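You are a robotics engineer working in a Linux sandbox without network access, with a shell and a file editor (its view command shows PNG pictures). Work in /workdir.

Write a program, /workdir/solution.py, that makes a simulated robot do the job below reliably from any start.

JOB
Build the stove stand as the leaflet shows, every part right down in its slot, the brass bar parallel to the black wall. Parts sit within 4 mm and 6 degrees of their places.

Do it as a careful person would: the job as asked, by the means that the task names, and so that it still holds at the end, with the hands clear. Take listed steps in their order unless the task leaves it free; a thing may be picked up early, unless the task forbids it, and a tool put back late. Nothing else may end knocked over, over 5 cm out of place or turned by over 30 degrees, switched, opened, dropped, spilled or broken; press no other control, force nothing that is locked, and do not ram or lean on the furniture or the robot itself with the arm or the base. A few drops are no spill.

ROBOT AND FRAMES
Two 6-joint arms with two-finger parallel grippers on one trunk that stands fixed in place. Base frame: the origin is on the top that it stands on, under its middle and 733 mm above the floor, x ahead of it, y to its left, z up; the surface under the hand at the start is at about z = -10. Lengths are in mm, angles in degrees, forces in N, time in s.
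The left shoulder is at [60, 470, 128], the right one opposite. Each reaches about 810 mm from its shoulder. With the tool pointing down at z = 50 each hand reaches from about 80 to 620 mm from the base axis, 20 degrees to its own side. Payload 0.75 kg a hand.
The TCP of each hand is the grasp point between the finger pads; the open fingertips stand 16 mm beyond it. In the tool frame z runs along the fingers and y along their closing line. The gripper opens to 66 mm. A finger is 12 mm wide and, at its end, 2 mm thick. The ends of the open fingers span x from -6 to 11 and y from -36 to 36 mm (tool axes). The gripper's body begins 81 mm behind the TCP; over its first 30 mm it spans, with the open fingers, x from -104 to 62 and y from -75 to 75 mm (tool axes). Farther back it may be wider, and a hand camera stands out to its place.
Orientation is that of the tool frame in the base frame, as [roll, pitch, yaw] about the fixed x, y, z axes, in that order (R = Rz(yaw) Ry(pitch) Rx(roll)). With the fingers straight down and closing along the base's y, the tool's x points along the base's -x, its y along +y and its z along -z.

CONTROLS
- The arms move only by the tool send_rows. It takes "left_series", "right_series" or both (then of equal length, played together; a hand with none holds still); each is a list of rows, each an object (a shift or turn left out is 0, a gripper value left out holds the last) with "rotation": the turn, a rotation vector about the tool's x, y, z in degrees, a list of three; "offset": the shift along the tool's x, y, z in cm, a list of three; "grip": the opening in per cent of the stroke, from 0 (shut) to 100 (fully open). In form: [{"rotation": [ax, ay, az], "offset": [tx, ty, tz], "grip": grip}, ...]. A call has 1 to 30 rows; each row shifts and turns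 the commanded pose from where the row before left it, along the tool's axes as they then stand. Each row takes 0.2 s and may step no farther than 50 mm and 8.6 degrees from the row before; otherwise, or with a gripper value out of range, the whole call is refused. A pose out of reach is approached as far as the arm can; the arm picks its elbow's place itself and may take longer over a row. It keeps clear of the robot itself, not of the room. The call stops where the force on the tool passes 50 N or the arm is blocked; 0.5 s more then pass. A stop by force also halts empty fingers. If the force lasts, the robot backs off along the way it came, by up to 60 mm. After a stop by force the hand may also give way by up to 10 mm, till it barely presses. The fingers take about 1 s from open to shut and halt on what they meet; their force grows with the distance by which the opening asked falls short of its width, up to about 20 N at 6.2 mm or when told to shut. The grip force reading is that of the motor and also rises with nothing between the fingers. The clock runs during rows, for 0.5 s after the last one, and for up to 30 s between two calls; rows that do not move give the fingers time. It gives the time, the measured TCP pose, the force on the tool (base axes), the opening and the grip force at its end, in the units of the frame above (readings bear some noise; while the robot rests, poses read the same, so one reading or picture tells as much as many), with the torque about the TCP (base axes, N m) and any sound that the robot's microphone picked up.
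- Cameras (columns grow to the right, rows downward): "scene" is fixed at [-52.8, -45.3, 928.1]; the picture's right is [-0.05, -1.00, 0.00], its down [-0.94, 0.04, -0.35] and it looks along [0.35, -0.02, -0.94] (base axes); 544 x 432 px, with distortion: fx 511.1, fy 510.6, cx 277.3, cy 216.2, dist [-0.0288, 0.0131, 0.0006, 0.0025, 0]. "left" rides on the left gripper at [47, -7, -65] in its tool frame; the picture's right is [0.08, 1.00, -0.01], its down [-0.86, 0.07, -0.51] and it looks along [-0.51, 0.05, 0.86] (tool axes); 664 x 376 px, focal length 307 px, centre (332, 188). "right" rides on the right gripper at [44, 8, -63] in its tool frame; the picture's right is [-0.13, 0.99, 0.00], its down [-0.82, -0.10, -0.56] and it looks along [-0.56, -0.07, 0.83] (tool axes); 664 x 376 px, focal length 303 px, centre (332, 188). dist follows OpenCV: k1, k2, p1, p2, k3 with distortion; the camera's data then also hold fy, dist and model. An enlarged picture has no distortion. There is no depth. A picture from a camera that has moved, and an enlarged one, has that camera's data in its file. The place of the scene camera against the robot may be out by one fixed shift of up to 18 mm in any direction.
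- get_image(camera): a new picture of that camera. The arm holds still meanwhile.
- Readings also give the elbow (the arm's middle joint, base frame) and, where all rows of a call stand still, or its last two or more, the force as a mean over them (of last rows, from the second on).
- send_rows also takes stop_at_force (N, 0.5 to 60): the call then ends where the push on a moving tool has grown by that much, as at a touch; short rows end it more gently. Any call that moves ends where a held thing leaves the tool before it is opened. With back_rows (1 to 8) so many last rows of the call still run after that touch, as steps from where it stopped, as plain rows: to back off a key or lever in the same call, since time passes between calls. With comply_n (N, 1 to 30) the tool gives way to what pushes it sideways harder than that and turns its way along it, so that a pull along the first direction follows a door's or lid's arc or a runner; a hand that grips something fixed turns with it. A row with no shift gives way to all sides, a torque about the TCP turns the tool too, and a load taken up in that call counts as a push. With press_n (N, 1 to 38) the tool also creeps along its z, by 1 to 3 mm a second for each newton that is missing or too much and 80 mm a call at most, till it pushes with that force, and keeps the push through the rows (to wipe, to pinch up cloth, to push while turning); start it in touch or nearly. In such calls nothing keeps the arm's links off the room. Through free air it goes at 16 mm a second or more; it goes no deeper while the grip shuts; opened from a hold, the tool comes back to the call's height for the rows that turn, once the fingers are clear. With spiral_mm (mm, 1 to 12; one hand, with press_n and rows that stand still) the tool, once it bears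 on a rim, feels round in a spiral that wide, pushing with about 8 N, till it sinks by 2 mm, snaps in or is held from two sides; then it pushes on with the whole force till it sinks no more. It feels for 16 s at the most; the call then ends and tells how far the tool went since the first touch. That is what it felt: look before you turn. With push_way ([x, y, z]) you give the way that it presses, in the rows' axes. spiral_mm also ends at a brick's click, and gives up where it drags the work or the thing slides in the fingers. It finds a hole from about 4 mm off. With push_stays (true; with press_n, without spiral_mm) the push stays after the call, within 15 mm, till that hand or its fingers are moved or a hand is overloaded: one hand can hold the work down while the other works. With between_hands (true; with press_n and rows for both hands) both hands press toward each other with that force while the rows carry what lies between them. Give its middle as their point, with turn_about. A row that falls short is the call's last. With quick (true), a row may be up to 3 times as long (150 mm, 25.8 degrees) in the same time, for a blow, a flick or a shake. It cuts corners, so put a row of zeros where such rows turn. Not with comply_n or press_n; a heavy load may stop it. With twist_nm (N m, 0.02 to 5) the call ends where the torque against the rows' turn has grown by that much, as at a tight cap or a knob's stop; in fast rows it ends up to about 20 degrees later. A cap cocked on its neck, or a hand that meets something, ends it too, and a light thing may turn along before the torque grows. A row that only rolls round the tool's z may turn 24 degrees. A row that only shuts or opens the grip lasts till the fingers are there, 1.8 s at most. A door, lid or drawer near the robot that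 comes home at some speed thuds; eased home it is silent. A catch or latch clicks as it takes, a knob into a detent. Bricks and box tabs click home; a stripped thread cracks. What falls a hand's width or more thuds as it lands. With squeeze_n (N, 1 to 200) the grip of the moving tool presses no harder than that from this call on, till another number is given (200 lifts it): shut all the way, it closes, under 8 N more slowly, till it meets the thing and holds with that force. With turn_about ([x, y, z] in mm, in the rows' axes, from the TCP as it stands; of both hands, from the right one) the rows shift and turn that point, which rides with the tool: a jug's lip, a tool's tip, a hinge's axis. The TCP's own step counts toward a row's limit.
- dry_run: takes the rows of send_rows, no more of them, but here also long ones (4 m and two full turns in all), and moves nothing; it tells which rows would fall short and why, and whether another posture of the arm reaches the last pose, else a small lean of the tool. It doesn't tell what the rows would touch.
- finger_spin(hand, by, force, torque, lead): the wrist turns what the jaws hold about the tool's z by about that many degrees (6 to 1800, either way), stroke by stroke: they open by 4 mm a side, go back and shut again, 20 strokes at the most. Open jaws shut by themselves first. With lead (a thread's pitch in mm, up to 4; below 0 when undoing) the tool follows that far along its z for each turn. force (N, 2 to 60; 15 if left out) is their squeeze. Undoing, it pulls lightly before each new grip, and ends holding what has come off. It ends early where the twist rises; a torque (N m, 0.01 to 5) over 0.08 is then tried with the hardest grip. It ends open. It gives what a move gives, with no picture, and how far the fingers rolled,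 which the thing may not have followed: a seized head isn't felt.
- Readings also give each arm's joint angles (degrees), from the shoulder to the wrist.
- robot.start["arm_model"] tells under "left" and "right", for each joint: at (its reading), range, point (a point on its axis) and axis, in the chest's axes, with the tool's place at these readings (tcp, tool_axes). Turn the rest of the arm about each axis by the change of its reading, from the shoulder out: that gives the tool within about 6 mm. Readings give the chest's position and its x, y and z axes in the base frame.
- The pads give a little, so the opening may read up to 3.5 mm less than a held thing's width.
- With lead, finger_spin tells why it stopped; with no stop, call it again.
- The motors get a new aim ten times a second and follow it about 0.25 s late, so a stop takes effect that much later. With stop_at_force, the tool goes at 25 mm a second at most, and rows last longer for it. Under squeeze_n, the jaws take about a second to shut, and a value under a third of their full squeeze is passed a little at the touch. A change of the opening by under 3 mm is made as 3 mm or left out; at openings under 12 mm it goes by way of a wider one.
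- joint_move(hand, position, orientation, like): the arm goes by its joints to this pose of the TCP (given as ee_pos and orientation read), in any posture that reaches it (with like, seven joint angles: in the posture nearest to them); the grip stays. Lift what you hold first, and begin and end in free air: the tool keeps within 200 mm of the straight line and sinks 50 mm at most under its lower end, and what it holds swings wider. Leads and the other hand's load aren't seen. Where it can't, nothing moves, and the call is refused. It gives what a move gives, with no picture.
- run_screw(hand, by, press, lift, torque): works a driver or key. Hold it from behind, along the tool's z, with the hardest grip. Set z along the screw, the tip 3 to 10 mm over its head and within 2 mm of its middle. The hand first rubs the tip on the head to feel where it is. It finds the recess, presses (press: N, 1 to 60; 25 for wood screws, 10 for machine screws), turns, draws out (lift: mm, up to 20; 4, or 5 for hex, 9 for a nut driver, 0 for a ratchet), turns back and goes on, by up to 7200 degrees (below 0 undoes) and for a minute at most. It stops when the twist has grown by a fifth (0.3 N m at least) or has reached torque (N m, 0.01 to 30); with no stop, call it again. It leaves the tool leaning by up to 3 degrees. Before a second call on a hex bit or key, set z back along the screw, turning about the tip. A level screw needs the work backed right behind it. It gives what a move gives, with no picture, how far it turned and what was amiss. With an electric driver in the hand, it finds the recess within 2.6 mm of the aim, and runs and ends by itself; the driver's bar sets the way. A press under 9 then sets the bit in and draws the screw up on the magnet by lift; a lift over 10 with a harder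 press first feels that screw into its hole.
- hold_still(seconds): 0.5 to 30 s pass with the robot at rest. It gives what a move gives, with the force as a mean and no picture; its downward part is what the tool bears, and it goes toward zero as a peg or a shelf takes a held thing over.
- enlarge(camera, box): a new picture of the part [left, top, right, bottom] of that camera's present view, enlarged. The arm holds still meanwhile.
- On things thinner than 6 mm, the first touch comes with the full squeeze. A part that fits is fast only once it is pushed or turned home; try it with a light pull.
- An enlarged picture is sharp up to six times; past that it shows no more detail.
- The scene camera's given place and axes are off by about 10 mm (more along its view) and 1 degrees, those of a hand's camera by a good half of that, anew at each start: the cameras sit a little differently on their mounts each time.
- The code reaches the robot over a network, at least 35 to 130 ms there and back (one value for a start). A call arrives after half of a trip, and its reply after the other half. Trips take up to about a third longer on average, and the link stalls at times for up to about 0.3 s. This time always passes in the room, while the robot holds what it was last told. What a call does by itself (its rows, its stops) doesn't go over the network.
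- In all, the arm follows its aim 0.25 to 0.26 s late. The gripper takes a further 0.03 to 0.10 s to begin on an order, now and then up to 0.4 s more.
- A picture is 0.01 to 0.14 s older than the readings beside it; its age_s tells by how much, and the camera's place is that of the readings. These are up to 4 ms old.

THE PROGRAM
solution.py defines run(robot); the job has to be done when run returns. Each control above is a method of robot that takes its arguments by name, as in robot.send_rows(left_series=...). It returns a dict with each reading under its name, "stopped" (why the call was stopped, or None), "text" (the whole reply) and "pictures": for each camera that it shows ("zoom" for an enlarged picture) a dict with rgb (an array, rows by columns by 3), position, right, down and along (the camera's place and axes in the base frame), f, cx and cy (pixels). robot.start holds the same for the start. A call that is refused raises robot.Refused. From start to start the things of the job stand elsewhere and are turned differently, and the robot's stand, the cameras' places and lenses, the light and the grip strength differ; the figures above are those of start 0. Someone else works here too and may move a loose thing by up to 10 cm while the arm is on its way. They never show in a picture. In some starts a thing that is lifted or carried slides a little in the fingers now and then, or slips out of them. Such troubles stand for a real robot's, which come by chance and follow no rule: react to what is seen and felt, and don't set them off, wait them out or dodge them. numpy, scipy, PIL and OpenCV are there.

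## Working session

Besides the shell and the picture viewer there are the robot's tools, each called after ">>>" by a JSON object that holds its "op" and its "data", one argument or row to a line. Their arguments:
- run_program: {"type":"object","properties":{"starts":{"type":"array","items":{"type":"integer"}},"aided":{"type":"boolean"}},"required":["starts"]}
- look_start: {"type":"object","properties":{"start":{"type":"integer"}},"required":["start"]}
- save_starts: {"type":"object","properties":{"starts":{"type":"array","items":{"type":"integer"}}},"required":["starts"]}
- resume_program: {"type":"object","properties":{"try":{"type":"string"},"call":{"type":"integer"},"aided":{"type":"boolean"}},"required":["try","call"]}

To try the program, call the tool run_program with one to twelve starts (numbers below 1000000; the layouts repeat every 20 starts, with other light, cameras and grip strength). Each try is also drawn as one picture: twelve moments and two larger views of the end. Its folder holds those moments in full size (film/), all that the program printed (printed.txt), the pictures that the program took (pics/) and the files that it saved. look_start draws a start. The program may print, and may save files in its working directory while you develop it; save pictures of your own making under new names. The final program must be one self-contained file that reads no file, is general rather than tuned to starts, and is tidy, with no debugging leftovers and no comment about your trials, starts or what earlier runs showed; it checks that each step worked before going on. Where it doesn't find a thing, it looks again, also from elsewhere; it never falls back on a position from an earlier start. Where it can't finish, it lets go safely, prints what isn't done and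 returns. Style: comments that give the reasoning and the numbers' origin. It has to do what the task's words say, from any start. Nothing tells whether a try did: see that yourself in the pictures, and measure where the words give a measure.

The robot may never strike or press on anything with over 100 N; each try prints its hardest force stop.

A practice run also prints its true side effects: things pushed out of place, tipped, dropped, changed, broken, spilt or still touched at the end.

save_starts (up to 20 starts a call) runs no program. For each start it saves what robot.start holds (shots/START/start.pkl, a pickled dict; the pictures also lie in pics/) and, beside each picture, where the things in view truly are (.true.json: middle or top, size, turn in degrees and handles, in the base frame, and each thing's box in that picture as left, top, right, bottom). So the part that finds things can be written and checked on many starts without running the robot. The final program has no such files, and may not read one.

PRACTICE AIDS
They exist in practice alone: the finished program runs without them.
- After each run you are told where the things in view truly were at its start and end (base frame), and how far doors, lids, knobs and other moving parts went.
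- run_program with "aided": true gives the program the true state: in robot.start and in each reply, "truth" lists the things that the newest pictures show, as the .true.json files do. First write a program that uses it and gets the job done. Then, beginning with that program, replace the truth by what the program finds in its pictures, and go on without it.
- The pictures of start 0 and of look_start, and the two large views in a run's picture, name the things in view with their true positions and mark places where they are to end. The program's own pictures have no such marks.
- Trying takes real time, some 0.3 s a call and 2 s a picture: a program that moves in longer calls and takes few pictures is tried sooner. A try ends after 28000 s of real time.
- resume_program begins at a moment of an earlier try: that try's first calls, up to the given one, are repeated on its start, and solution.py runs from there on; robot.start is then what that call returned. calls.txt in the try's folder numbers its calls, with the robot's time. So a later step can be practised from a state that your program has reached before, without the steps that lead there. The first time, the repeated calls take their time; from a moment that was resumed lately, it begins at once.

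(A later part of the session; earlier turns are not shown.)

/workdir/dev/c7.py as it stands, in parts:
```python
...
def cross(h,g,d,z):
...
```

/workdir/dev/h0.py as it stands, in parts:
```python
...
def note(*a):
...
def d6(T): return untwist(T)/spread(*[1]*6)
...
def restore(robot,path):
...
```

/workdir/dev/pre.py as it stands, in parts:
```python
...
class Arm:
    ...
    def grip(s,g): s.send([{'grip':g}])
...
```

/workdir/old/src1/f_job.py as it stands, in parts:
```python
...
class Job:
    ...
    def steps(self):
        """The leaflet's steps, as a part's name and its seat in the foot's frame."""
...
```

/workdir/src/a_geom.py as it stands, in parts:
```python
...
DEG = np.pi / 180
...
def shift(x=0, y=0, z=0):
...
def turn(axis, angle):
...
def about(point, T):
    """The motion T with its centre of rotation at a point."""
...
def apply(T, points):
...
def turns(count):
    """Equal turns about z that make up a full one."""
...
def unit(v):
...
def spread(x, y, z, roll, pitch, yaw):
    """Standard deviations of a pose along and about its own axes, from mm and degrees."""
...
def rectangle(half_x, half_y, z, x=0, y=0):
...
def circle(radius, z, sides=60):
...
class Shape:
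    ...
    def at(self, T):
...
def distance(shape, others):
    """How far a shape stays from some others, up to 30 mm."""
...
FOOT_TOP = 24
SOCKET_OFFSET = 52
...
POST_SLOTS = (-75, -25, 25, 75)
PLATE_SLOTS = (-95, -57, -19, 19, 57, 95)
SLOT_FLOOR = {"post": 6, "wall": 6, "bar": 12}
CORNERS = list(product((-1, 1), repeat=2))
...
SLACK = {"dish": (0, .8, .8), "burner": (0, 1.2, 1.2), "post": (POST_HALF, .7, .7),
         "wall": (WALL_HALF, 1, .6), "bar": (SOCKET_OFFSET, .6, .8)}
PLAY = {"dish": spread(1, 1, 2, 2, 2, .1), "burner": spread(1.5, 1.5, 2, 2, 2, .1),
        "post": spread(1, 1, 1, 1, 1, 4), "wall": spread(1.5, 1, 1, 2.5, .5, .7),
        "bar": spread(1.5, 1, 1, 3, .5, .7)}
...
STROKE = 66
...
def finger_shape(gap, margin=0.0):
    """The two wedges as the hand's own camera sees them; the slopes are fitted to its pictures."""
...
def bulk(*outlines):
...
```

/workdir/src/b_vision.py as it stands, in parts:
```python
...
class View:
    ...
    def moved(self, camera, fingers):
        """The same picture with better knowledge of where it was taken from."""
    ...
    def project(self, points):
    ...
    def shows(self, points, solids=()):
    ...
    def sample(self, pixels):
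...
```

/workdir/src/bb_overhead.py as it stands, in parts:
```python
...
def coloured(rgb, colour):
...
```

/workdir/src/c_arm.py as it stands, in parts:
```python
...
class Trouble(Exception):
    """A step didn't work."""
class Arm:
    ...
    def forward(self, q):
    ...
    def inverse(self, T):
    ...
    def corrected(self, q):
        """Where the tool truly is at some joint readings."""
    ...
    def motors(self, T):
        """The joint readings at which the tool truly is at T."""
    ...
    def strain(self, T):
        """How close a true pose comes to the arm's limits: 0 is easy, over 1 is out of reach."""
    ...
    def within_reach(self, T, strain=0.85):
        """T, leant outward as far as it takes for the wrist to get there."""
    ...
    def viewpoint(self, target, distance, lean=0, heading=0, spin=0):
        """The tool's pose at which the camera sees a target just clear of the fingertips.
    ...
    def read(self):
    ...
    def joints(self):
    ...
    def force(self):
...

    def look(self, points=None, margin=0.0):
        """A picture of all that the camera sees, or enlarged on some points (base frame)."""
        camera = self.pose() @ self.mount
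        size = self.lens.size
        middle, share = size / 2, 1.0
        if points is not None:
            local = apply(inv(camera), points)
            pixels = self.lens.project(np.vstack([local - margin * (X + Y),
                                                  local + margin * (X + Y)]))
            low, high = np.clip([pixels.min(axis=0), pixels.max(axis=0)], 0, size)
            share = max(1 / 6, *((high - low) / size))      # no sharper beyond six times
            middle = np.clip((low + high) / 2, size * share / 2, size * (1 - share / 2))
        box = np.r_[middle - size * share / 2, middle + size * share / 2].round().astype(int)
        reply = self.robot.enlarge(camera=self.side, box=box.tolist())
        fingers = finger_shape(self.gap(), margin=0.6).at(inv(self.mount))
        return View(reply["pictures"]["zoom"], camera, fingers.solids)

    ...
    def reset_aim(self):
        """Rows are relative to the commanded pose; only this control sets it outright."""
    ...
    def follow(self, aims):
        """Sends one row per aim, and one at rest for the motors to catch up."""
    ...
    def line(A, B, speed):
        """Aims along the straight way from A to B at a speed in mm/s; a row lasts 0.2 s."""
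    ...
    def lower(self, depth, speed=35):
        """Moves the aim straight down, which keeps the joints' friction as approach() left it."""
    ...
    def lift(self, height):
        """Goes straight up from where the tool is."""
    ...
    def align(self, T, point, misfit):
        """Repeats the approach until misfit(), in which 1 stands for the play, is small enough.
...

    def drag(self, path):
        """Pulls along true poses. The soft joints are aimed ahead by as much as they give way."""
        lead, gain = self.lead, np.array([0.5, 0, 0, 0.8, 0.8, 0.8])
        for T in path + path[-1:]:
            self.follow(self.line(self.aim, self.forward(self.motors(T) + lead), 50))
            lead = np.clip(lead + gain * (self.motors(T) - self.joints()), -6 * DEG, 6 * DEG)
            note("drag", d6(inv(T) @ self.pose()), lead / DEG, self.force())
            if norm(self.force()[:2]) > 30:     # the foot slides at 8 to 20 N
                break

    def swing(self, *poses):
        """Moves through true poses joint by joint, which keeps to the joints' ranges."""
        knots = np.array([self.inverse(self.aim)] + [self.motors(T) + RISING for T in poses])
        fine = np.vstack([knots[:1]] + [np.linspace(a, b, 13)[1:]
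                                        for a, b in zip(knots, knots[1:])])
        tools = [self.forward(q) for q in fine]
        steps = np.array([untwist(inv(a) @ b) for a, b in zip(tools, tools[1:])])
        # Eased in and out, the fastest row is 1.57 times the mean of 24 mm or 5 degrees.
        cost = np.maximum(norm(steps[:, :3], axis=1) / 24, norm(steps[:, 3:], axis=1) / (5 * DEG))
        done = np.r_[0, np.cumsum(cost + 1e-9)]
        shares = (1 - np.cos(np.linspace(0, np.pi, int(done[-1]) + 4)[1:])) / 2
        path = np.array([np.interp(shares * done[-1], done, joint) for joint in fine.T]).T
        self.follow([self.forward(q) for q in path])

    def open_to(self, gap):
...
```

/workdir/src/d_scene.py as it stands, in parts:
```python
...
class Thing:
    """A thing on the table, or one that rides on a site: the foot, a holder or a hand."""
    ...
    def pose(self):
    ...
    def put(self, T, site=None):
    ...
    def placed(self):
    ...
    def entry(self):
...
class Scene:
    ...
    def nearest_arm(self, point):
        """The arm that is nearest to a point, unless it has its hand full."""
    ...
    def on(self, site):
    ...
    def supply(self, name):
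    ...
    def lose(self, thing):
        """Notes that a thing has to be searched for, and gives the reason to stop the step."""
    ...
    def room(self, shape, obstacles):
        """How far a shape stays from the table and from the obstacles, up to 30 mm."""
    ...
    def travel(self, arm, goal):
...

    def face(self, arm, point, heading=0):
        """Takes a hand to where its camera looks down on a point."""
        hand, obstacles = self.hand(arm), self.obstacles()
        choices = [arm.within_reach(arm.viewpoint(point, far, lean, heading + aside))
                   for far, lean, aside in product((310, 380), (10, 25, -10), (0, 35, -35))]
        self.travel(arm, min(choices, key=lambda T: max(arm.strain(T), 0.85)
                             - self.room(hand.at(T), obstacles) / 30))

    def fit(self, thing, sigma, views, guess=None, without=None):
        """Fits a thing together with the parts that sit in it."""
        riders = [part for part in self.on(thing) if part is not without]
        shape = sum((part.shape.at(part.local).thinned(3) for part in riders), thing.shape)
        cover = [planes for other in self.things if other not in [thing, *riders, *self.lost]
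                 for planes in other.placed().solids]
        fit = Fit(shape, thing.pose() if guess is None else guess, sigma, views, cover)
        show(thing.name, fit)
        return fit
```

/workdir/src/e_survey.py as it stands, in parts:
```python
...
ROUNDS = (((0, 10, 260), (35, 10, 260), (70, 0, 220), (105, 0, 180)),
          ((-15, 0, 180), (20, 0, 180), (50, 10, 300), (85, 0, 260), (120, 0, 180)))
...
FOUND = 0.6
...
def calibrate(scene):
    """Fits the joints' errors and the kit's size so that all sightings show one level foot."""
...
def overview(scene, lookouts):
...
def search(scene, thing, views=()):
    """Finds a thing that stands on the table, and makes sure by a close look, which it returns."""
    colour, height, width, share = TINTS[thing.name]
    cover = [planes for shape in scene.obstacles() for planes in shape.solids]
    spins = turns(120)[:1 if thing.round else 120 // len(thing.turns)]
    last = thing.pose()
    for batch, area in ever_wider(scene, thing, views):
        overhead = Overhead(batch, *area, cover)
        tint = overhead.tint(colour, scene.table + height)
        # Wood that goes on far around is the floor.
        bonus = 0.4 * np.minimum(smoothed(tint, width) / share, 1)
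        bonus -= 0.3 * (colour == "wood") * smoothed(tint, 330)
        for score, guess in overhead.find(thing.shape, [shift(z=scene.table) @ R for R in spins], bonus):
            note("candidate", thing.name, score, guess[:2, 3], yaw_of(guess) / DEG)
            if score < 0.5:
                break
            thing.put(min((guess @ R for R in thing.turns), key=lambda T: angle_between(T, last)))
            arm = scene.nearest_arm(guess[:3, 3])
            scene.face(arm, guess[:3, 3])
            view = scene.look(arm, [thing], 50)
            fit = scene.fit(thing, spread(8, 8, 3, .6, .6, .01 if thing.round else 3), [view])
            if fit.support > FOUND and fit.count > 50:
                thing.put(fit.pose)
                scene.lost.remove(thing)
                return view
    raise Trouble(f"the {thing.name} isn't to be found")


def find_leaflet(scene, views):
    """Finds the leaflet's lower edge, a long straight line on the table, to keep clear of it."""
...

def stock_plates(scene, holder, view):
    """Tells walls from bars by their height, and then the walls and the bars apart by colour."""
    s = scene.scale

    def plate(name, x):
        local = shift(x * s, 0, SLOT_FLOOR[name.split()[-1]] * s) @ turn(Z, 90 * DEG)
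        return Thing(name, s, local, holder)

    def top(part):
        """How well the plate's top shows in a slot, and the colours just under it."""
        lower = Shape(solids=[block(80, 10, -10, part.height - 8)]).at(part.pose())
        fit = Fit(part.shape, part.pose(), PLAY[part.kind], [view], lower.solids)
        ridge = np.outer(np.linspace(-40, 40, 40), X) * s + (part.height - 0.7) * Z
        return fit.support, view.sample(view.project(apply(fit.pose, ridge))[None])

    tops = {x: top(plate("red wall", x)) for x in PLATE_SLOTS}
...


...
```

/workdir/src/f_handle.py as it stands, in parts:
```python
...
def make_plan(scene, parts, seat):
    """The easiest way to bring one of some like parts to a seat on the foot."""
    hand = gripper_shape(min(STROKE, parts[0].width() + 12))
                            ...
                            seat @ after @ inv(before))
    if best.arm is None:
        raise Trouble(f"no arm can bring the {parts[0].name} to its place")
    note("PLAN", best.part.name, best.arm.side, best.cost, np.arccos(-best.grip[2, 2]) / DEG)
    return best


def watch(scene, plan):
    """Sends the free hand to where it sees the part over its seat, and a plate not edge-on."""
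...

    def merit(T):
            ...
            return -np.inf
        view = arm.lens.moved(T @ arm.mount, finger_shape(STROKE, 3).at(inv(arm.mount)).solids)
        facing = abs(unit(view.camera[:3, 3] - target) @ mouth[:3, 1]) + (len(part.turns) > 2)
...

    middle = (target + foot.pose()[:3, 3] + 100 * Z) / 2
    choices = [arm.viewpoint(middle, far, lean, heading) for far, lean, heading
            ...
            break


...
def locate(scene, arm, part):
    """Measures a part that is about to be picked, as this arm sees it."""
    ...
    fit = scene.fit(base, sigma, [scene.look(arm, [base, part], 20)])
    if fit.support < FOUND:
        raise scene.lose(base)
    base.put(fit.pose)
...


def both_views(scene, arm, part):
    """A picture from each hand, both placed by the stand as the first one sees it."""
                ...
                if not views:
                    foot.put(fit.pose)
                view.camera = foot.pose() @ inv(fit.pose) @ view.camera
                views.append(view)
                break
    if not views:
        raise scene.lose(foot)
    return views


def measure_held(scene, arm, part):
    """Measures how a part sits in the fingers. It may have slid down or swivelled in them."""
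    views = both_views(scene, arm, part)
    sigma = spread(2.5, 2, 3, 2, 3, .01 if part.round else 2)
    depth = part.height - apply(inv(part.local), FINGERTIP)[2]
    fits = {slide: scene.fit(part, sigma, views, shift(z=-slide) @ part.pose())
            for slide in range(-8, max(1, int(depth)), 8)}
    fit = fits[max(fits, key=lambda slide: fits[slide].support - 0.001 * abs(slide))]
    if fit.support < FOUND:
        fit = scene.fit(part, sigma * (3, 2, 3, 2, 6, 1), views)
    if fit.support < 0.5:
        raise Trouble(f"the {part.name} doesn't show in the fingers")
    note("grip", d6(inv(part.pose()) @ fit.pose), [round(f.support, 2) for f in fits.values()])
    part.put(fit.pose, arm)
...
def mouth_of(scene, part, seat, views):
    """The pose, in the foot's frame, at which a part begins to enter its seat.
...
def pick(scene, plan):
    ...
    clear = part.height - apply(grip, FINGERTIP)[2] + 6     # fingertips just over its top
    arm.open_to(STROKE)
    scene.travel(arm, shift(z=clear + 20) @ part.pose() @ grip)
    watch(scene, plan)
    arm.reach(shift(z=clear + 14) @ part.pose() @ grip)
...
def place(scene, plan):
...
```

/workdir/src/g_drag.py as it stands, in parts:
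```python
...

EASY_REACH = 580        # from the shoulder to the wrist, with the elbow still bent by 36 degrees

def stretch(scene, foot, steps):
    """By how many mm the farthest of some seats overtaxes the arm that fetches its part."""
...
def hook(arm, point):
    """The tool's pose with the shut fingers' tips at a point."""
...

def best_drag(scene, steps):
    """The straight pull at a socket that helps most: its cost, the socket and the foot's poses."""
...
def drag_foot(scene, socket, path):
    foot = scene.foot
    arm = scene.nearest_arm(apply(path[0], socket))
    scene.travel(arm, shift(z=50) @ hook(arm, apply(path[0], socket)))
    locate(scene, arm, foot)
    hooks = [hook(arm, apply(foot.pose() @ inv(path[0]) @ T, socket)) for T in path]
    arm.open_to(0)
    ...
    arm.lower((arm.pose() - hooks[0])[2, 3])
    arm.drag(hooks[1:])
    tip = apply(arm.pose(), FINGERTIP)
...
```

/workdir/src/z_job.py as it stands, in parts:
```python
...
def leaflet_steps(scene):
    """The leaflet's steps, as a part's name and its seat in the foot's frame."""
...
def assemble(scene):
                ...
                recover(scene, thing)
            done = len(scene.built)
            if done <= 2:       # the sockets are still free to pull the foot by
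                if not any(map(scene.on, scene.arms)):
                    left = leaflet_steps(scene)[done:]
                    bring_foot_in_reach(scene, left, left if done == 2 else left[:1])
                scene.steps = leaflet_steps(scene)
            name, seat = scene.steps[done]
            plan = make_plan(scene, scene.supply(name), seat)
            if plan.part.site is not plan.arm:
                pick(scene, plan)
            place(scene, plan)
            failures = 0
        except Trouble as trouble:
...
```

View /tmp/m.png

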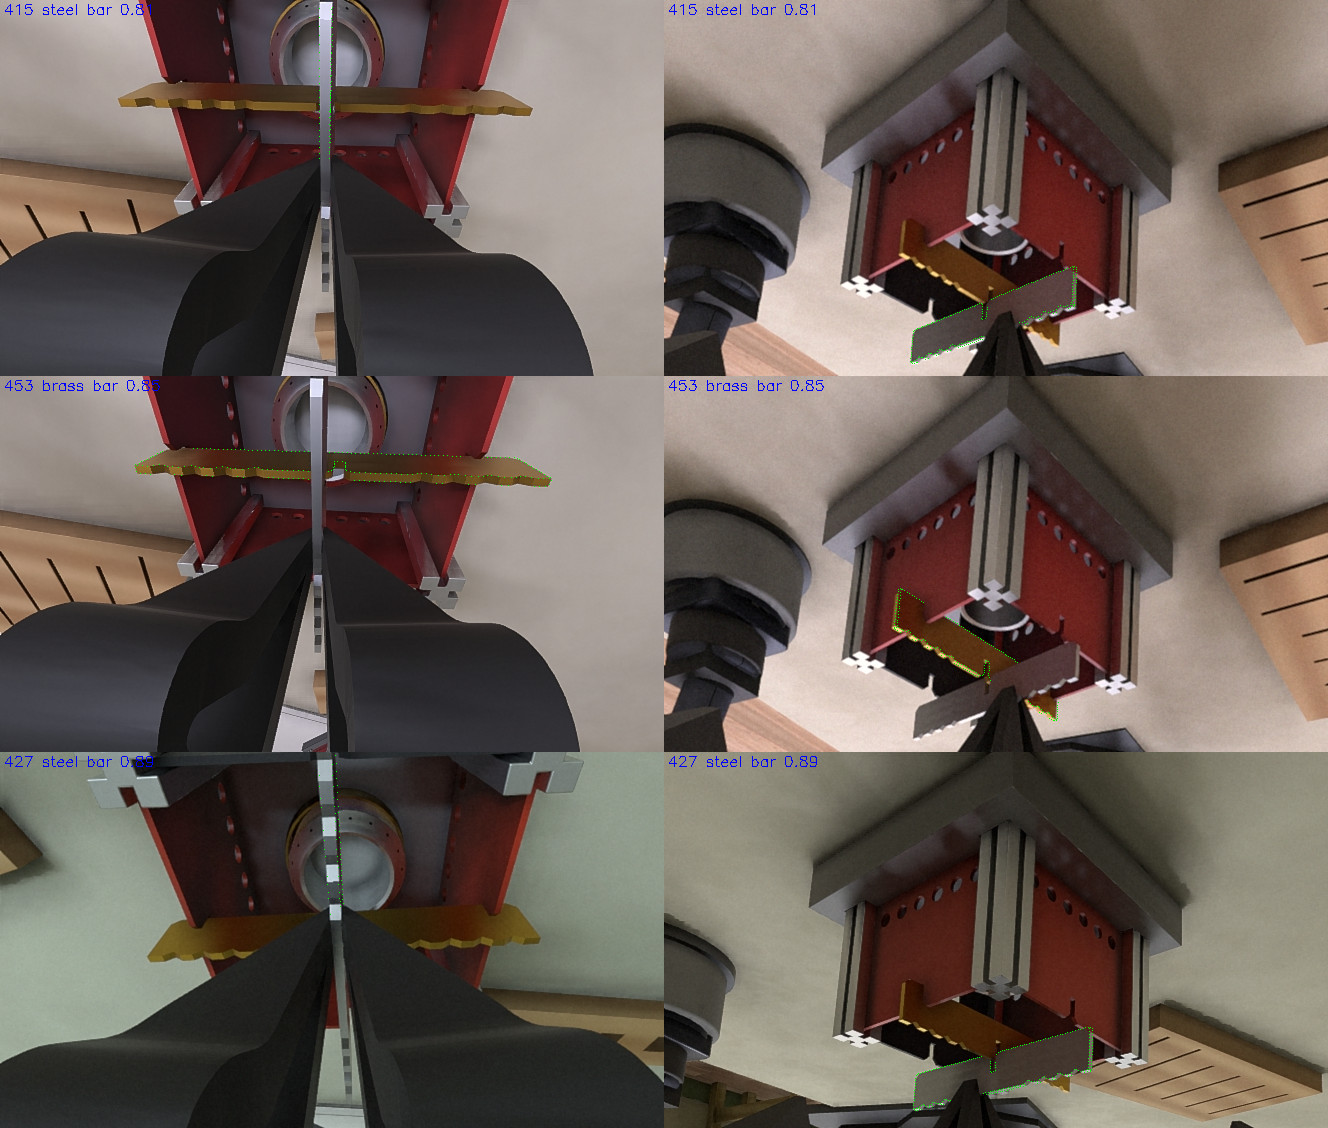

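```bash
cd /workdir
python3 - <<'EOF'
def sub(p,a,b):
    s=open(p).read(); assert s.count(a)==1,(p,a,s.count(a)); open(p,'w').write(s.replace(a,b))
def between(p,a,b,new):
    s=open(p).read(); i=s.index(a); j=s.index(b,i) if b else len(s); open(p,'w').write(s[:i]+new+s[j:])
open('dev/ed.py','w').write('''def sub(p,a,b):
    s=open(p).read(); assert s.count(a)==1,(p,a,s.count(a)); open(p,'w').write(s.replace(a,b))
def between(p,a,b,new):
    s=open(p).read(); i=s.index(a); j=s.index(b,i) if b else len(s); open(p,'w').write(s[:i]+new+s[j:])
''')
p='src/c_arm.py'
sub(p,'''    def look(self, points=None''','''    def would_see(self, T, points, cover=()):
        """The share of some points that the camera would show with the open hand at T."""
        view = self.lens.moved(T @ self.mount, finger_shape(STROKE, 3).at(inv(self.mount)).solids)
        return view.shows(points, cover).mean()

    def look(self, points=None''')
between(p,'    def drag(self','    def swing(','''    def drag(self, path):
        """Pulls along true poses, and tells whether the load came along.

        The soft joints are aimed ahead by as much as they give way. The first one stalls when it is
        8 degrees behind its aim, and a foot that slides freely takes 8 to 25 N.
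        """
        lead, gain = self.lead, np.array([0.5, 0, 0, 0.8, 0.8, 0.8])
        for T in path + path[-1:]:
            ahead = np.clip(self.motors(T) + lead - self.joints(), -7 * DEG, 7 * DEG)
            self.follow(self.line(self.aim, self.forward(self.joints() + ahead), 50))
            lead = lead + gain * (self.motors(T) - self.joints())
            note("drag", d6(inv(T) @ self.pose()), lead / DEG, self.force())
            if norm(self.force()) > 30 or norm((self.pose() - T)[:3, 3]) > 25:
                return False
        return True

''')
p='src/d_scene.py'
between(p,'    def face(','    def fit(','''    def face(self, arm, point, heading=0):
        """Takes a hand to where its camera looks down on a point and on what is around it."""
        hand, obstacles, around = self.hand(arm), self.obstacles(), point + circle(125, 50, 24)

        def cost(T):
            return (3 * max(arm.strain(T), 0.85) - self.room(hand.at(T), obstacles) / 30
                    - min(arm.would_see(T, around), 0.9))

        choices = [arm.within_reach(arm.viewpoint(point, far, lean, heading + aside))
                   for aside, far, lean in product((0, 35, -35), (310, 380), (10, 25, -5, -20))]
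        self.travel(arm, min(choices, key=cost))

''')
p='src/f_handle.py'
between(p,'        view = arm.lens.moved(T @ arm.mount','    middle = (target','''        sight = unit((T @ arm.mount)[:3, 3] - target)
        facing = abs(sight @ mouth[:3, 1]) + (len(part.turns) > 2)
        return (arm.would_see(T, points, cover) + min(facing, 0.55)
                + 0.5 * arm.would_see(T, foot.placed().points[::5]))

''')
between(p,'    if fit.support < FOUND:\n        raise scene.lose(base)','def both_views','''    # From so near, a part that has shifted in its slot spoils much of its holder's fit.
    if fit.support < (0.4 if part.site else FOUND):
        raise scene.lose(base)
    base.put(fit.pose)
    if part.site:
        fit = scene.fit(part, PLAY[part.kind], [scene.look(arm, [part])])
        if fit.support < 0.5:
            raise scene.lose(part)
        part.put(fit.pose, base)


''')
p='src/e_survey.py'
sub(p,'''and makes sure by a close look, which it returns."""''','''and makes sure by a close look."""''')
sub(p,'''    last = thing.pose()
    for batch''','''    sigma = spread(8, 8, 3, .6, .6, .01 if thing.round else 3)
    # A holder's long edges and its row of slots also fit some way along from its true place.
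    slips = range(-60, 61, 15) if thing.kind == "holder" else [0]
    last = thing.pose()
    for batch''')
between(p,'            view = scene.look(arm, [thing], 50)','    raise Trouble(f"the {thing.name} isn','''            view = scene.look(arm, [thing], 60)
            fit = max((scene.fit(thing, sigma, [view], thing.pose() @ shift(x)) for x in slips),
                      key=lambda fit: fit.count)
            if fit.support > FOUND and fit.count > 50:
                thing.put(fit.pose)
                scene.lost.remove(thing)
                return
''')
between(p,'def stock_plates',None,'''def look_round(scene, thing):
    """Pictures of a thing from three sides, each placed by the thing itself."""
    arm, views = scene.nearest_arm(thing.pose()[:3, 3]), []
    for heading in (0, 45, -45):
        scene.face(arm, thing.pose()[:3, 3], heading)
        view = scene.look(arm, [thing], 50)
        fit = scene.fit(thing, spread(5, 5, 3, .6, .6, 1.5), [view])
        if fit.support > FOUND:
            view.camera = thing.pose() @ inv(fit.pose) @ view.camera
            views.append(view)
    if len(views) < 2:
        raise scene.lose(thing)
    return views


def sort_plates(holder, views):
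    """The plate holder's slots: those of the red walls, the black wall, the brass bar, the rest."""
    def colours(x, z):
        """On the face of a plate in a slot, at a height. Edge-on, the face is easily missed."""
        points = np.array([(x, y, z) for y in range(-40, 41, 4)]) * holder.scale
        points = apply(holder.pose(), points)
        slants = [abs(unit(view.camera[:3, 3] - points[10]) @ holder.pose()[:3, 0])
                  for view in views]
        return np.hstack([view.sample(view.project(points)[None])[:, view.shows(points)]
                          for view, slant in zip(views, slants) if slant > 0.3 * max(slants)]
                         + [np.full((1, 1, 3), 128, np.float32)])

    # Walls reach up to 76, bars to 34. Above a bar one sees the holder's wood.
    slots = sorted(PLATE_SLOTS, key=lambda x: -coloured(colours(x, 60), "red").mean())
    note("slots", [(colours(x, 60).shape[1], round(float(coloured(colours(x, 60), "red").mean()), 2), int(np.median(colours(x, 60)[..., 0])), round(float(coloured(colours(x, 29), "brass").mean()), 2)) for x in PLATE_SLOTS])
    slots[3:] = sorted(slots[3:], key=lambda x: np.median(colours(x, 60)[..., 0]))
    slots[4:] = sorted(slots[4:], key=lambda x: -coloured(colours(x, 29), "brass").mean())
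    note("slots", slots)
    return slots


def stock(scene, holder):
    """Sees which part stands in which slot of a holder, and how."""
    views, s = look_round(scene, holder), scene.scale
    if holder.name == "post holder":
        names, slots = ["post"] * 4, POST_SLOTS
    else:
        names = ["red wall"] * 3 + ["black wall", "brass bar", "steel bar"]
        slots = sort_plates(holder, views)
    for name, x in zip(names, slots):
        local = shift(x * s, 0, SLOT_FLOOR[name.split()[-1]] * s) @ turn(Z, 90 * DEG)
        scene.things.append(Thing(name, s, local, holder))
    for part in scene.on(holder):
        fit = scene.fit(part, PLAY[part.kind], views)
        if fit.support > FOUND:
            part.put(fit.pose, holder)


def survey(scene):
    for arm in scene.arms:
        arm.reset_aim()
        arm.open_to(STROKE)
    calibrate(scene)
    views = overview(scene, ROUNDS[0])
    for name in ("plate holder", "post holder", "burner", "dish"):
        thing = Thing(name, scene.scale, np.eye(4))
        scene.things.append(thing)
        scene.lost.append(thing)
        search(scene, thing, views)
        if name == "post holder":
            find_leaflet(scene, views)
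            for holder in scene.things[1:3]:
                stock(scene, holder)
''')
p='src/g_drag.py'
between(p,'def best_drag','    foot = scene.foot\n','''def leverage(arm, point, way):
    """The lever by which a pull at a point loads the arm's weak first joint."""
    radius, T = (point - arm.shoulder) * (1, 1, 0), hook(arm, point)
    if arm.strain(shift(z=50) @ T) > 0.9 or -T[2, 2] < np.cos(30 * DEG):
        return np.inf
    # Pushing outward makes the hand bear down on the foot, which is worse than any lever.
    return abs(np.cross(radius, way)[2]) if radius @ way < 0 else norm(radius) + radius @ way


def possible_drags(scene, steps):
    """The straight pulls at a socket that keep the foot clear of everything."""
    s, start, obstacles = scene.scale, scene.foot.pose(), scene.obstacles(scene.foot)
    outline = bulk(rectangle(75 * s, 75 * s, 5), rectangle(75 * s, 75 * s, 12))
    margin = min(15, distance(outline.at(start), obstacles) - 1)
    for (i, j), R in product(CORNERS, turns(24)):
        # The fingers' wedge goes 11 mm into a socket.
        socket = np.array([i * SOCKET_OFFSET, j * SOCKET_OFFSET, FOOT_TOP - 11]) * s
        step, path = 10 * R[:3, 0], [start]
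        loads = [leverage(arm, apply(start, socket), R[:3, 0]) for arm in scene.arms]
        while len(path) < 20:
            # A flat thing that is pulled at one point swings round behind it like a trailer.
            # Pushed, it would swerve to either side.
            point = apply(path[-1], socket)
            lever = (point - path[-1][:3, 3]) * (1, 1, 0)
            swing = np.cross(lever, step)[2] / ((90 * s) ** 2 + lever @ lever)
            path = path + [pose(step) @ about(point, turn(Z, swing)) @ path[-1]]
            if lever @ step < -200 or distance(outline.at(path[-1]), obstacles) < margin:
                break
            yield Drag(max(stretch(scene, path[-1], steps), -12), min(loads),
                       scene.arms[np.argmin(loads)], socket, path)


def drag_foot(scene, arm, socket, path):
    """Pulls the foot through some poses, and tells whether the arm was strong enough."""
''')
sub(p,'''    arm = scene.nearest_arm(apply(path[0], socket))
''','')
sub(p,'''    locate(scene, arm, foot)
''','''    arm.open_to(STROKE)
    locate(scene, arm, foot)
''')
sub(p,'    arm.drag(hooks[1:])','    came = arm.drag(hooks[1:])')
between(p,'''    foot.put(fit.pose)
''',None,'''    foot.put(fit.pose)
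    return came


def bring_foot_in_reach(scene, steps):
    """Slides the foot, which is too heavy to lift, till the arms can do some steps on it."""
    bearable = 700
    for _ in range(8):
        now = stretch(scene, scene.foot.pose(), steps)
        note("stretch", now)
        if now < 8:
            return
        drags = [drag for drag in possible_drags(scene, steps)
                 if drag.stretch < now - 7 and drag.lever < bearable]
        if not drags:
            return
        drag = min(drags, key=lambda drag: drag.stretch + len(drag.path) / 2 + drag.lever / 30)
        note("DRAG", now, drag.stretch, drag.lever, drag.arm.side, drag.socket, d6(inv(drag.path[0]) @ drag.path[-1]))
        # The forecast is rough, so look again after 80 mm.
        if not drag_foot(scene, drag.arm, drag.socket, drag.path[:9]):
            bearable = 0.7 * drag.lever
''')
sub(p,'''EASY_REACH = 580''','''Drag = namedtuple("Drag", "stretch lever arm socket path")
EASY_REACH = 580''')
p='src/f_handle.py'
sub(p,'''    if best.arm is None:
        raise Trouble(f"no arm can bring the {parts[0].name} to its place")
    note("PLAN", best.part.name, best.arm.side, best.cost, np.arccos(-best.grip[2, 2]) / DEG)
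    return best''','''    if best.arm: note("PLAN", best.part.name, best.arm.side, best.cost, np.arccos(-best.grip[2, 2]) / DEG)
    return best if best.arm else None''')
sub(p,'to a seat on the foot."""','to a seat on the foot, or None."""')
p='src/z_job.py'
between(p,'            done = len(scene.built)','            if plan.part.site','''            done = len(scene.built)
            if done <= 2:       # the sockets are still free to pull the foot by
                (name, seat), *later = leaflet_steps(scene)[done:]
                if done == 2 or not make_plan(scene, scene.supply(name), seat):
                    if not any(map(scene.on, scene.arms)) and len(scene.on(scene.foot)) <= 2:
                        bring_foot_in_reach(scene, [(name, seat)] + later * (done == 2))
                scene.steps = leaflet_steps(scene)
            name, seat = scene.steps[done]
            plan = make_plan(scene, scene.supply(name), seat)
            if not plan:
                raise Trouble(f"no arm can bring the {name} to its place")
''')
EOF
cat > dev/x20.py <<'EOF'


def nudge(arm, way):
    end = arm.forward(arm.motors(pose(way) @ arm.corrected(arm.inverse(arm.aim))))
    arm.follow(arm.line(arm.aim, end, 20))
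def run(robot):
    sc=restore(robot,'/workdir/runs/021_start67/ck399.pkl')
    name,seat=sc.steps[11]
    plan=make_plan(sc,sc.supply(name),seat);pick(sc,plan)
    _,arm,part,_,seat=plan
    hover=lambda h: shift(z=part.entry()+h)@sc.foot.pose()@seat@inv(part.local)
    sc.travel(arm,hover(40));watch(sc,plan);measure_held(sc,arm,part)
    for trial in range(10):
        arm.reach(hover(18))
        mouth=mouth_of(sc,part,seat,measure_held(sc,arm,part));mouth=sc.foot.pose()@mouth
        def misfit():
            reach, along, across = SLACK[part.kind]
            ends = np.outer((-reach, reach), X) * sc.scale
            return abs((apply(inv(mouth) @ part.pose(), ends) - ends)[:, :2] / (along, across)).max()
        depth=lambda:(mouth-part.pose())[2,3]
        st=lambda t:note(t,d6(inv(mouth)@part.pose()),arm.force())
        arm.align(shift(z=13)@mouth@inv(part.local),part.local[:3,3],misfit);st('aligned')
        arm.lower(6-depth());st('ENTRY')
        for k in range(4):
            if depth()>3.3: break
            nudge(arm,1.5*(mouth-part.pose())[:3,3]*(1,1,0));st('NUDGE')
        arm.lift(42)
EOF
./mk.sh dev/h0.py dev/x20.py
```

```text
1865 solution.py
```

>>> {"op": "resume_program", "data": {
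  "try": "021_start67",
  "call": 399
}}

```text
start 67: the program ran to its end; ended at 804 s after 90 calls; force stops 0; side effects: ss bar1 is still touched; picture: runs/022_start67/film.png
truly, at the start (base frame, mm): cast foot middle [193.0, -54.0, 11.0], turned -167.0 degrees; priming dish middle [317.0, 187.0, 6.0], turned -123.0 degrees; purple burner middle [576.0, 395.0, 17.0], turned -70.0 degrees; grooved post middle [452.0, 181.0, 54.0], turned 104.0 degrees; grooved post middle [470.0, 130.0, 54.0], turned 110.0 degrees; grooved post middle [489.0, 80.0, 54.0], turned -63.0 degrees; grooved post middle [508.0, 29.0, 54.0], turned 110.0 degrees; vented wall middle [425.0, -332.0, 42.0], turned 5.0 degrees; vented wall middle [421.0, -291.0, 42.0], turned -174.0 degrees; vented wall middle [417.0, -250.0, 42.0], turned -174.0 degrees; port wall middle [413.0, -209.0, 42.0], turned -174.0 degrees; brass cross bar middle [405.0, -128.0, 22.0], turned -174.0 degrees; steel cross bar middle [409.0, -168.0, 22.0], turned 6.0 degrees; plate holder middle [415.0, -230.0, 8.0], turned -84.0 degrees; post holder middle [480.0, 105.0, 9.0], turned -70.0 degrees; leaflet middle [673.0, -62.0, 131.0], turned -100.0 degrees
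truly, at the end (base frame, mm): cast foot middle [193.0, -54.0, 11.0], turned -167.0 degrees; priming dish middle [193.0, -55.0, 26.0], turned -173.0 degrees; purple burner middle [193.0, -55.0, 39.0], turned -148.0 degrees; grooved post middle [261.0, -96.0, 53.0], turned 103.0 degrees; grooved post middle [151.0, -122.0, 53.0], turned 103.0 degrees; grooved post middle [234.0, 13.0, 53.0], turned -167.0 degrees; grooved post middle [126.0, -12.0, 53.0], turned 13.0 degrees; vented wall middle [179.0, 0.0, 61.0], turned 13.0 degrees; vented wall middle [247.0, -42.0, 61.0], turned -76.0 degrees; vented wall middle [206.0, -109.0, 61.0], turned -166.0 degrees; port wall middle [138.0, -68.0, 61.0], turned -77.0 degrees; brass cross bar middle [194.0, -58.0, 98.0], turned -76.0 degrees; steel cross bar middle [192.0, -59.0, 139.0], turned 13.0 degrees; plate holder middle [412.0, -236.0, 8.0], turned -84.0 degrees; post holder middle [469.0, 116.0, 10.0], turned -69.0 degrees
```

```bash
cd /workdir && grep -E "tops bar|ENTRY|aligned|NUDGE|grip" runs/022_start67/log.txt | cut -c1-130 | sed 's/array//g'; grep -E "shut|\] at |PLAN post" runs/021_start67/log.txt | cut -c1-120 | head -24
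```

```text
[412] grip [-0.16 -0.13 -1.    0.32  0.33  0.34] [0.85, 0.82, 0.82]
[415] grip [-0.44 -0.06 -0.32 -0.01 -0.04 -0.25] [0.89, 0.89, 0.8]
[415] tops bar [([ 1.59,  1.53, 10.78])]
[416] aligned [-0.09  0.17 12.76  0.03 -0.21 -0.09] [0.4 1.2 1.6]
[417] ENTRY [-0.21 -0.54 -5.18 -0.07 -0.18  0.2 ] [ 0.9 -0.2  2.4]
[421] grip [ 0.53  0.08  1.07 -0.07  0.13  0.22] [0.91, 0.8, 0.9]
[421] tops bar [([ 1.64,  0.5 , 10.65])]
[423] aligned [-0.01  0.38 12.46 -0.6  -0.55 -0.21] [0.7 0.1 0.7]
[424] ENTRY [ 0.64  0.41 -4.29 -0.61 -0.63  0.27] [0.7 1.3 1.6]
[428] grip [ 0.2   0.01  0.14 -0.03  0.02  0.08] [0.91, 0.91, 0.91]
[428] tops bar [([ 1.64,  0.46, 10.61])]
[430] aligned [ 0.48  0.37 10.68 -0.61 -0.53 -0.3 ] [-0.4 -1.2  0.4]
[431] ENTRY [ 0.21  0.21 -4.75 -0.71 -0.51 -0.12] [0.4 0.4 0.9]
[435] grip [ 0.14  0.    0.02 -0.03 -0.03  0.04] [0.91, 0.91, 0.91]
[435] tops bar [([ 1.65, -0.02, 10.59])]
[436] aligned [ 0.07  0.5  12.77 -0.54 -0.17 -0.06] [0.3 1.3 2.7]
[437] ENTRY [-0.35  0.32 -5.79 -0.54 -0.25  0.13] [-0.1  0.7  2.2]
[441] grip [ 0.47 -1.43 -3.82 -3.05 -3.97 -0.18] [0.82, 0.81, 0.81]
[441] tops bar [([ 0.92,  0.99, 10.87])]
[443] aligned [-0.47  0.58 11.54  0.17  0.3   0.05] [-0.7 -0.1  1.2]
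[444] ENTRY [ 0.02  4.81  7.14  1.64 -0.26  0.39] [ 0.9  2.7 19.3]
[445] NUDGE [-1.38 -4.75 -4.64  0.17  0.43  0.34] [0.5 2.8 3.6]
[449] grip [-1.63 -0.16  0.91 -0.22  2.94 -0.21] [0.8, 0.8]
[449] tops bar [([ 0.46, -0.16, 10.94])]
[450] aligned [ 0.34  0.08 13.99 -0.13  0.07 -0.09] [0.1 0.8 1.8]
[451] ENTRY [ 1.88  3.62  6.15  1.64 -0.71  0.05] [ 0.4  1.8 17.7]
[452] NUDGE [-2.   -4.09 -6.1   0.27 -0.03  0.12] [0.3 2.5 3.6]
[456] grip [-0.6   1.33  2.4   3.33  4.67  0.42] [0.84, 0.93]
[456] tops bar [([-0.26, -1.67, 11.68])]
[458] aligned [-0.48 -0.41 12.91  0.08  0.11 -0.03] [0.  1.  1.5]
[459] ENTRY [ 0.26  1.   -2.91  0.47 -0.2   0.18] [ 1.   1.9 10.3]
[460] NUDGE [ 1.17  0.85 -3.04  0.66 -0.31  0.09] [ 2.7  6.1 11.4]
[461] NUDGE [ 0.34 -0.71 -3.14  0.66 -0.3   0.1 ] [ 2.5  5.1 12.5]
[462] NUDGE [-0.13 -0.47 -3.14  0.67 -0.31 -0.  ] [ 0.9  4.1 11.1]
[463] NUDGE [-0.13 -0.47 -3.14  0.67 -0.31 -0.  ] [ 2.5  4.5 11.2]
[467] grip [ 0.29  0.03  0.27  0.03  0.2  -0.  ] [0.82, 0.91, 0.82]
[467] tops bar [([-0.26, -3.25, 11.59])]
[470] aligned [ 0.03  0.65 12.73 -0.24 -0.46  0.03] [-0.1 -0.3  1.5]
[471] ENTRY [ 1.05  3.11 -2.56  0.25 -0.67  0.35] [ 0.5  2.  11.3]
[472] NUDGE [-0.28 -0.52 -2.6   0.34 -0.77  0.37] [ 3.2  5.9 11.4]
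[473] NUDGE [-0.3  -0.62 -2.6   0.34 -0.77  0.37] [ 1.8  3.3 10.4]
[474] NUDGE [-0.3  -0.62 -2.6   0.34 -0.77  0.37] [ 0.4 -0.6  8.6]
[475] NUDGE [-0.3  -0.62 -2.6   0.34 -0.77  0.37] [ 0.1 -1.5  8.3]
[479] grip [-0.28 -0.    0.4  -0.04  0.13  0.  ] [0.9, 0.9, 0.9]
[479] tops bar [([-0.04, -3.88, 10.79])]
[481] aligned [-0.26 -0.52 12.75 -0.09 -0.   -0.11] [0.3 1.  1.8]
[482] ENTRY [-1.   -0.34 -6.3  -0.08  0.02  0.18] [0.  1.2 1.6]
[486] grip [ 0.06  0.   -0.22 -0.01 -0.4   0.14] [0.92, 0.92, 0.8]
[486] tops bar [([-0.21, -4.16, 10.98])]
[487] aligned [-0.29  0.15 13.32 -0.15 -0.32 -0.07] [0.9 1.5 1.8]
[488] ENTRY [-0.23  0.51 -5.26  0.05 -0.41  0.14] [0.2 1.5 3.4]
[78] at [-1.94 -0.61 -1.17 -0.02 -0.01  0.11]
[79] shut [-1.81 -0.63 -0.48 -0.02 -0.11  0.1 ] 1.3 1.07
[104] at [-1.21  0.34 -1.66 -0.27 -0.02 -0.15]
[105] shut [-0.84 -0.25 -0.47 -0.08 -0.02 -0.16] 55.0 56.87
[122] PLAN post left 0.91 16.0
[130] at [-0.01  0.34 -0.98 -0.04  0.1  -0.72]
[131] shut [-0.46 -0.31 -0.15  0.08 -0.09 -0.24] 18.8 19.32
[150] PLAN post left 0.88 16.0
[158] at [-0.9   1.19  0.13  0.03 -0.14 -0.44]
[159] shut [-0.65  1.19  1.01  0.09 -0.05 -0.15] 18.8 19.32
[179] PLAN post left 0.55 16.0
[188] at [-0.5   0.82 -0.41 -0.09 -0.11 -0.33]
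[189] shut [-0.72  1.33  0.96 -0.2   0.1   0.03] 19.0 19.32
[211] PLAN post left 1.59 24.0
[220] at [-0.59 -0.39 -1.86 -0.18 -0.18 -0.23]
[221] shut [-1.34 -0.32  0.23 -0.14 -0.19 -0.33] 18.7 19.32
[254] at [-0.78 -0.65  0.94 -0.06 -0.23 -0.19]
[255] shut [-0.25 -0.91  1.95 -0.07 -0.13 -0.2 ] 1.4 2.68
[284] at [-0.67 -0.87 -0.69 -0.06 -0.21 -0.02]
[285] shut [-0.28 -0.83 -0.19 -0.06 -0.21 -0.02] 1.4 2.68
[317] at [-0.31 -0.6  -0.15 -0.    0.08 -0.12]
[318] shut [-0.51 -0.62 -0.05 -0.    0.08 -0.12] 1.4 2.68
[348] at [-2.05 -0.    0.44  0.05  0.09  0.11]
[349] shut [-1.94 -0.09  0.74  0.05  0.09  0.11] 1.4 2.68
```

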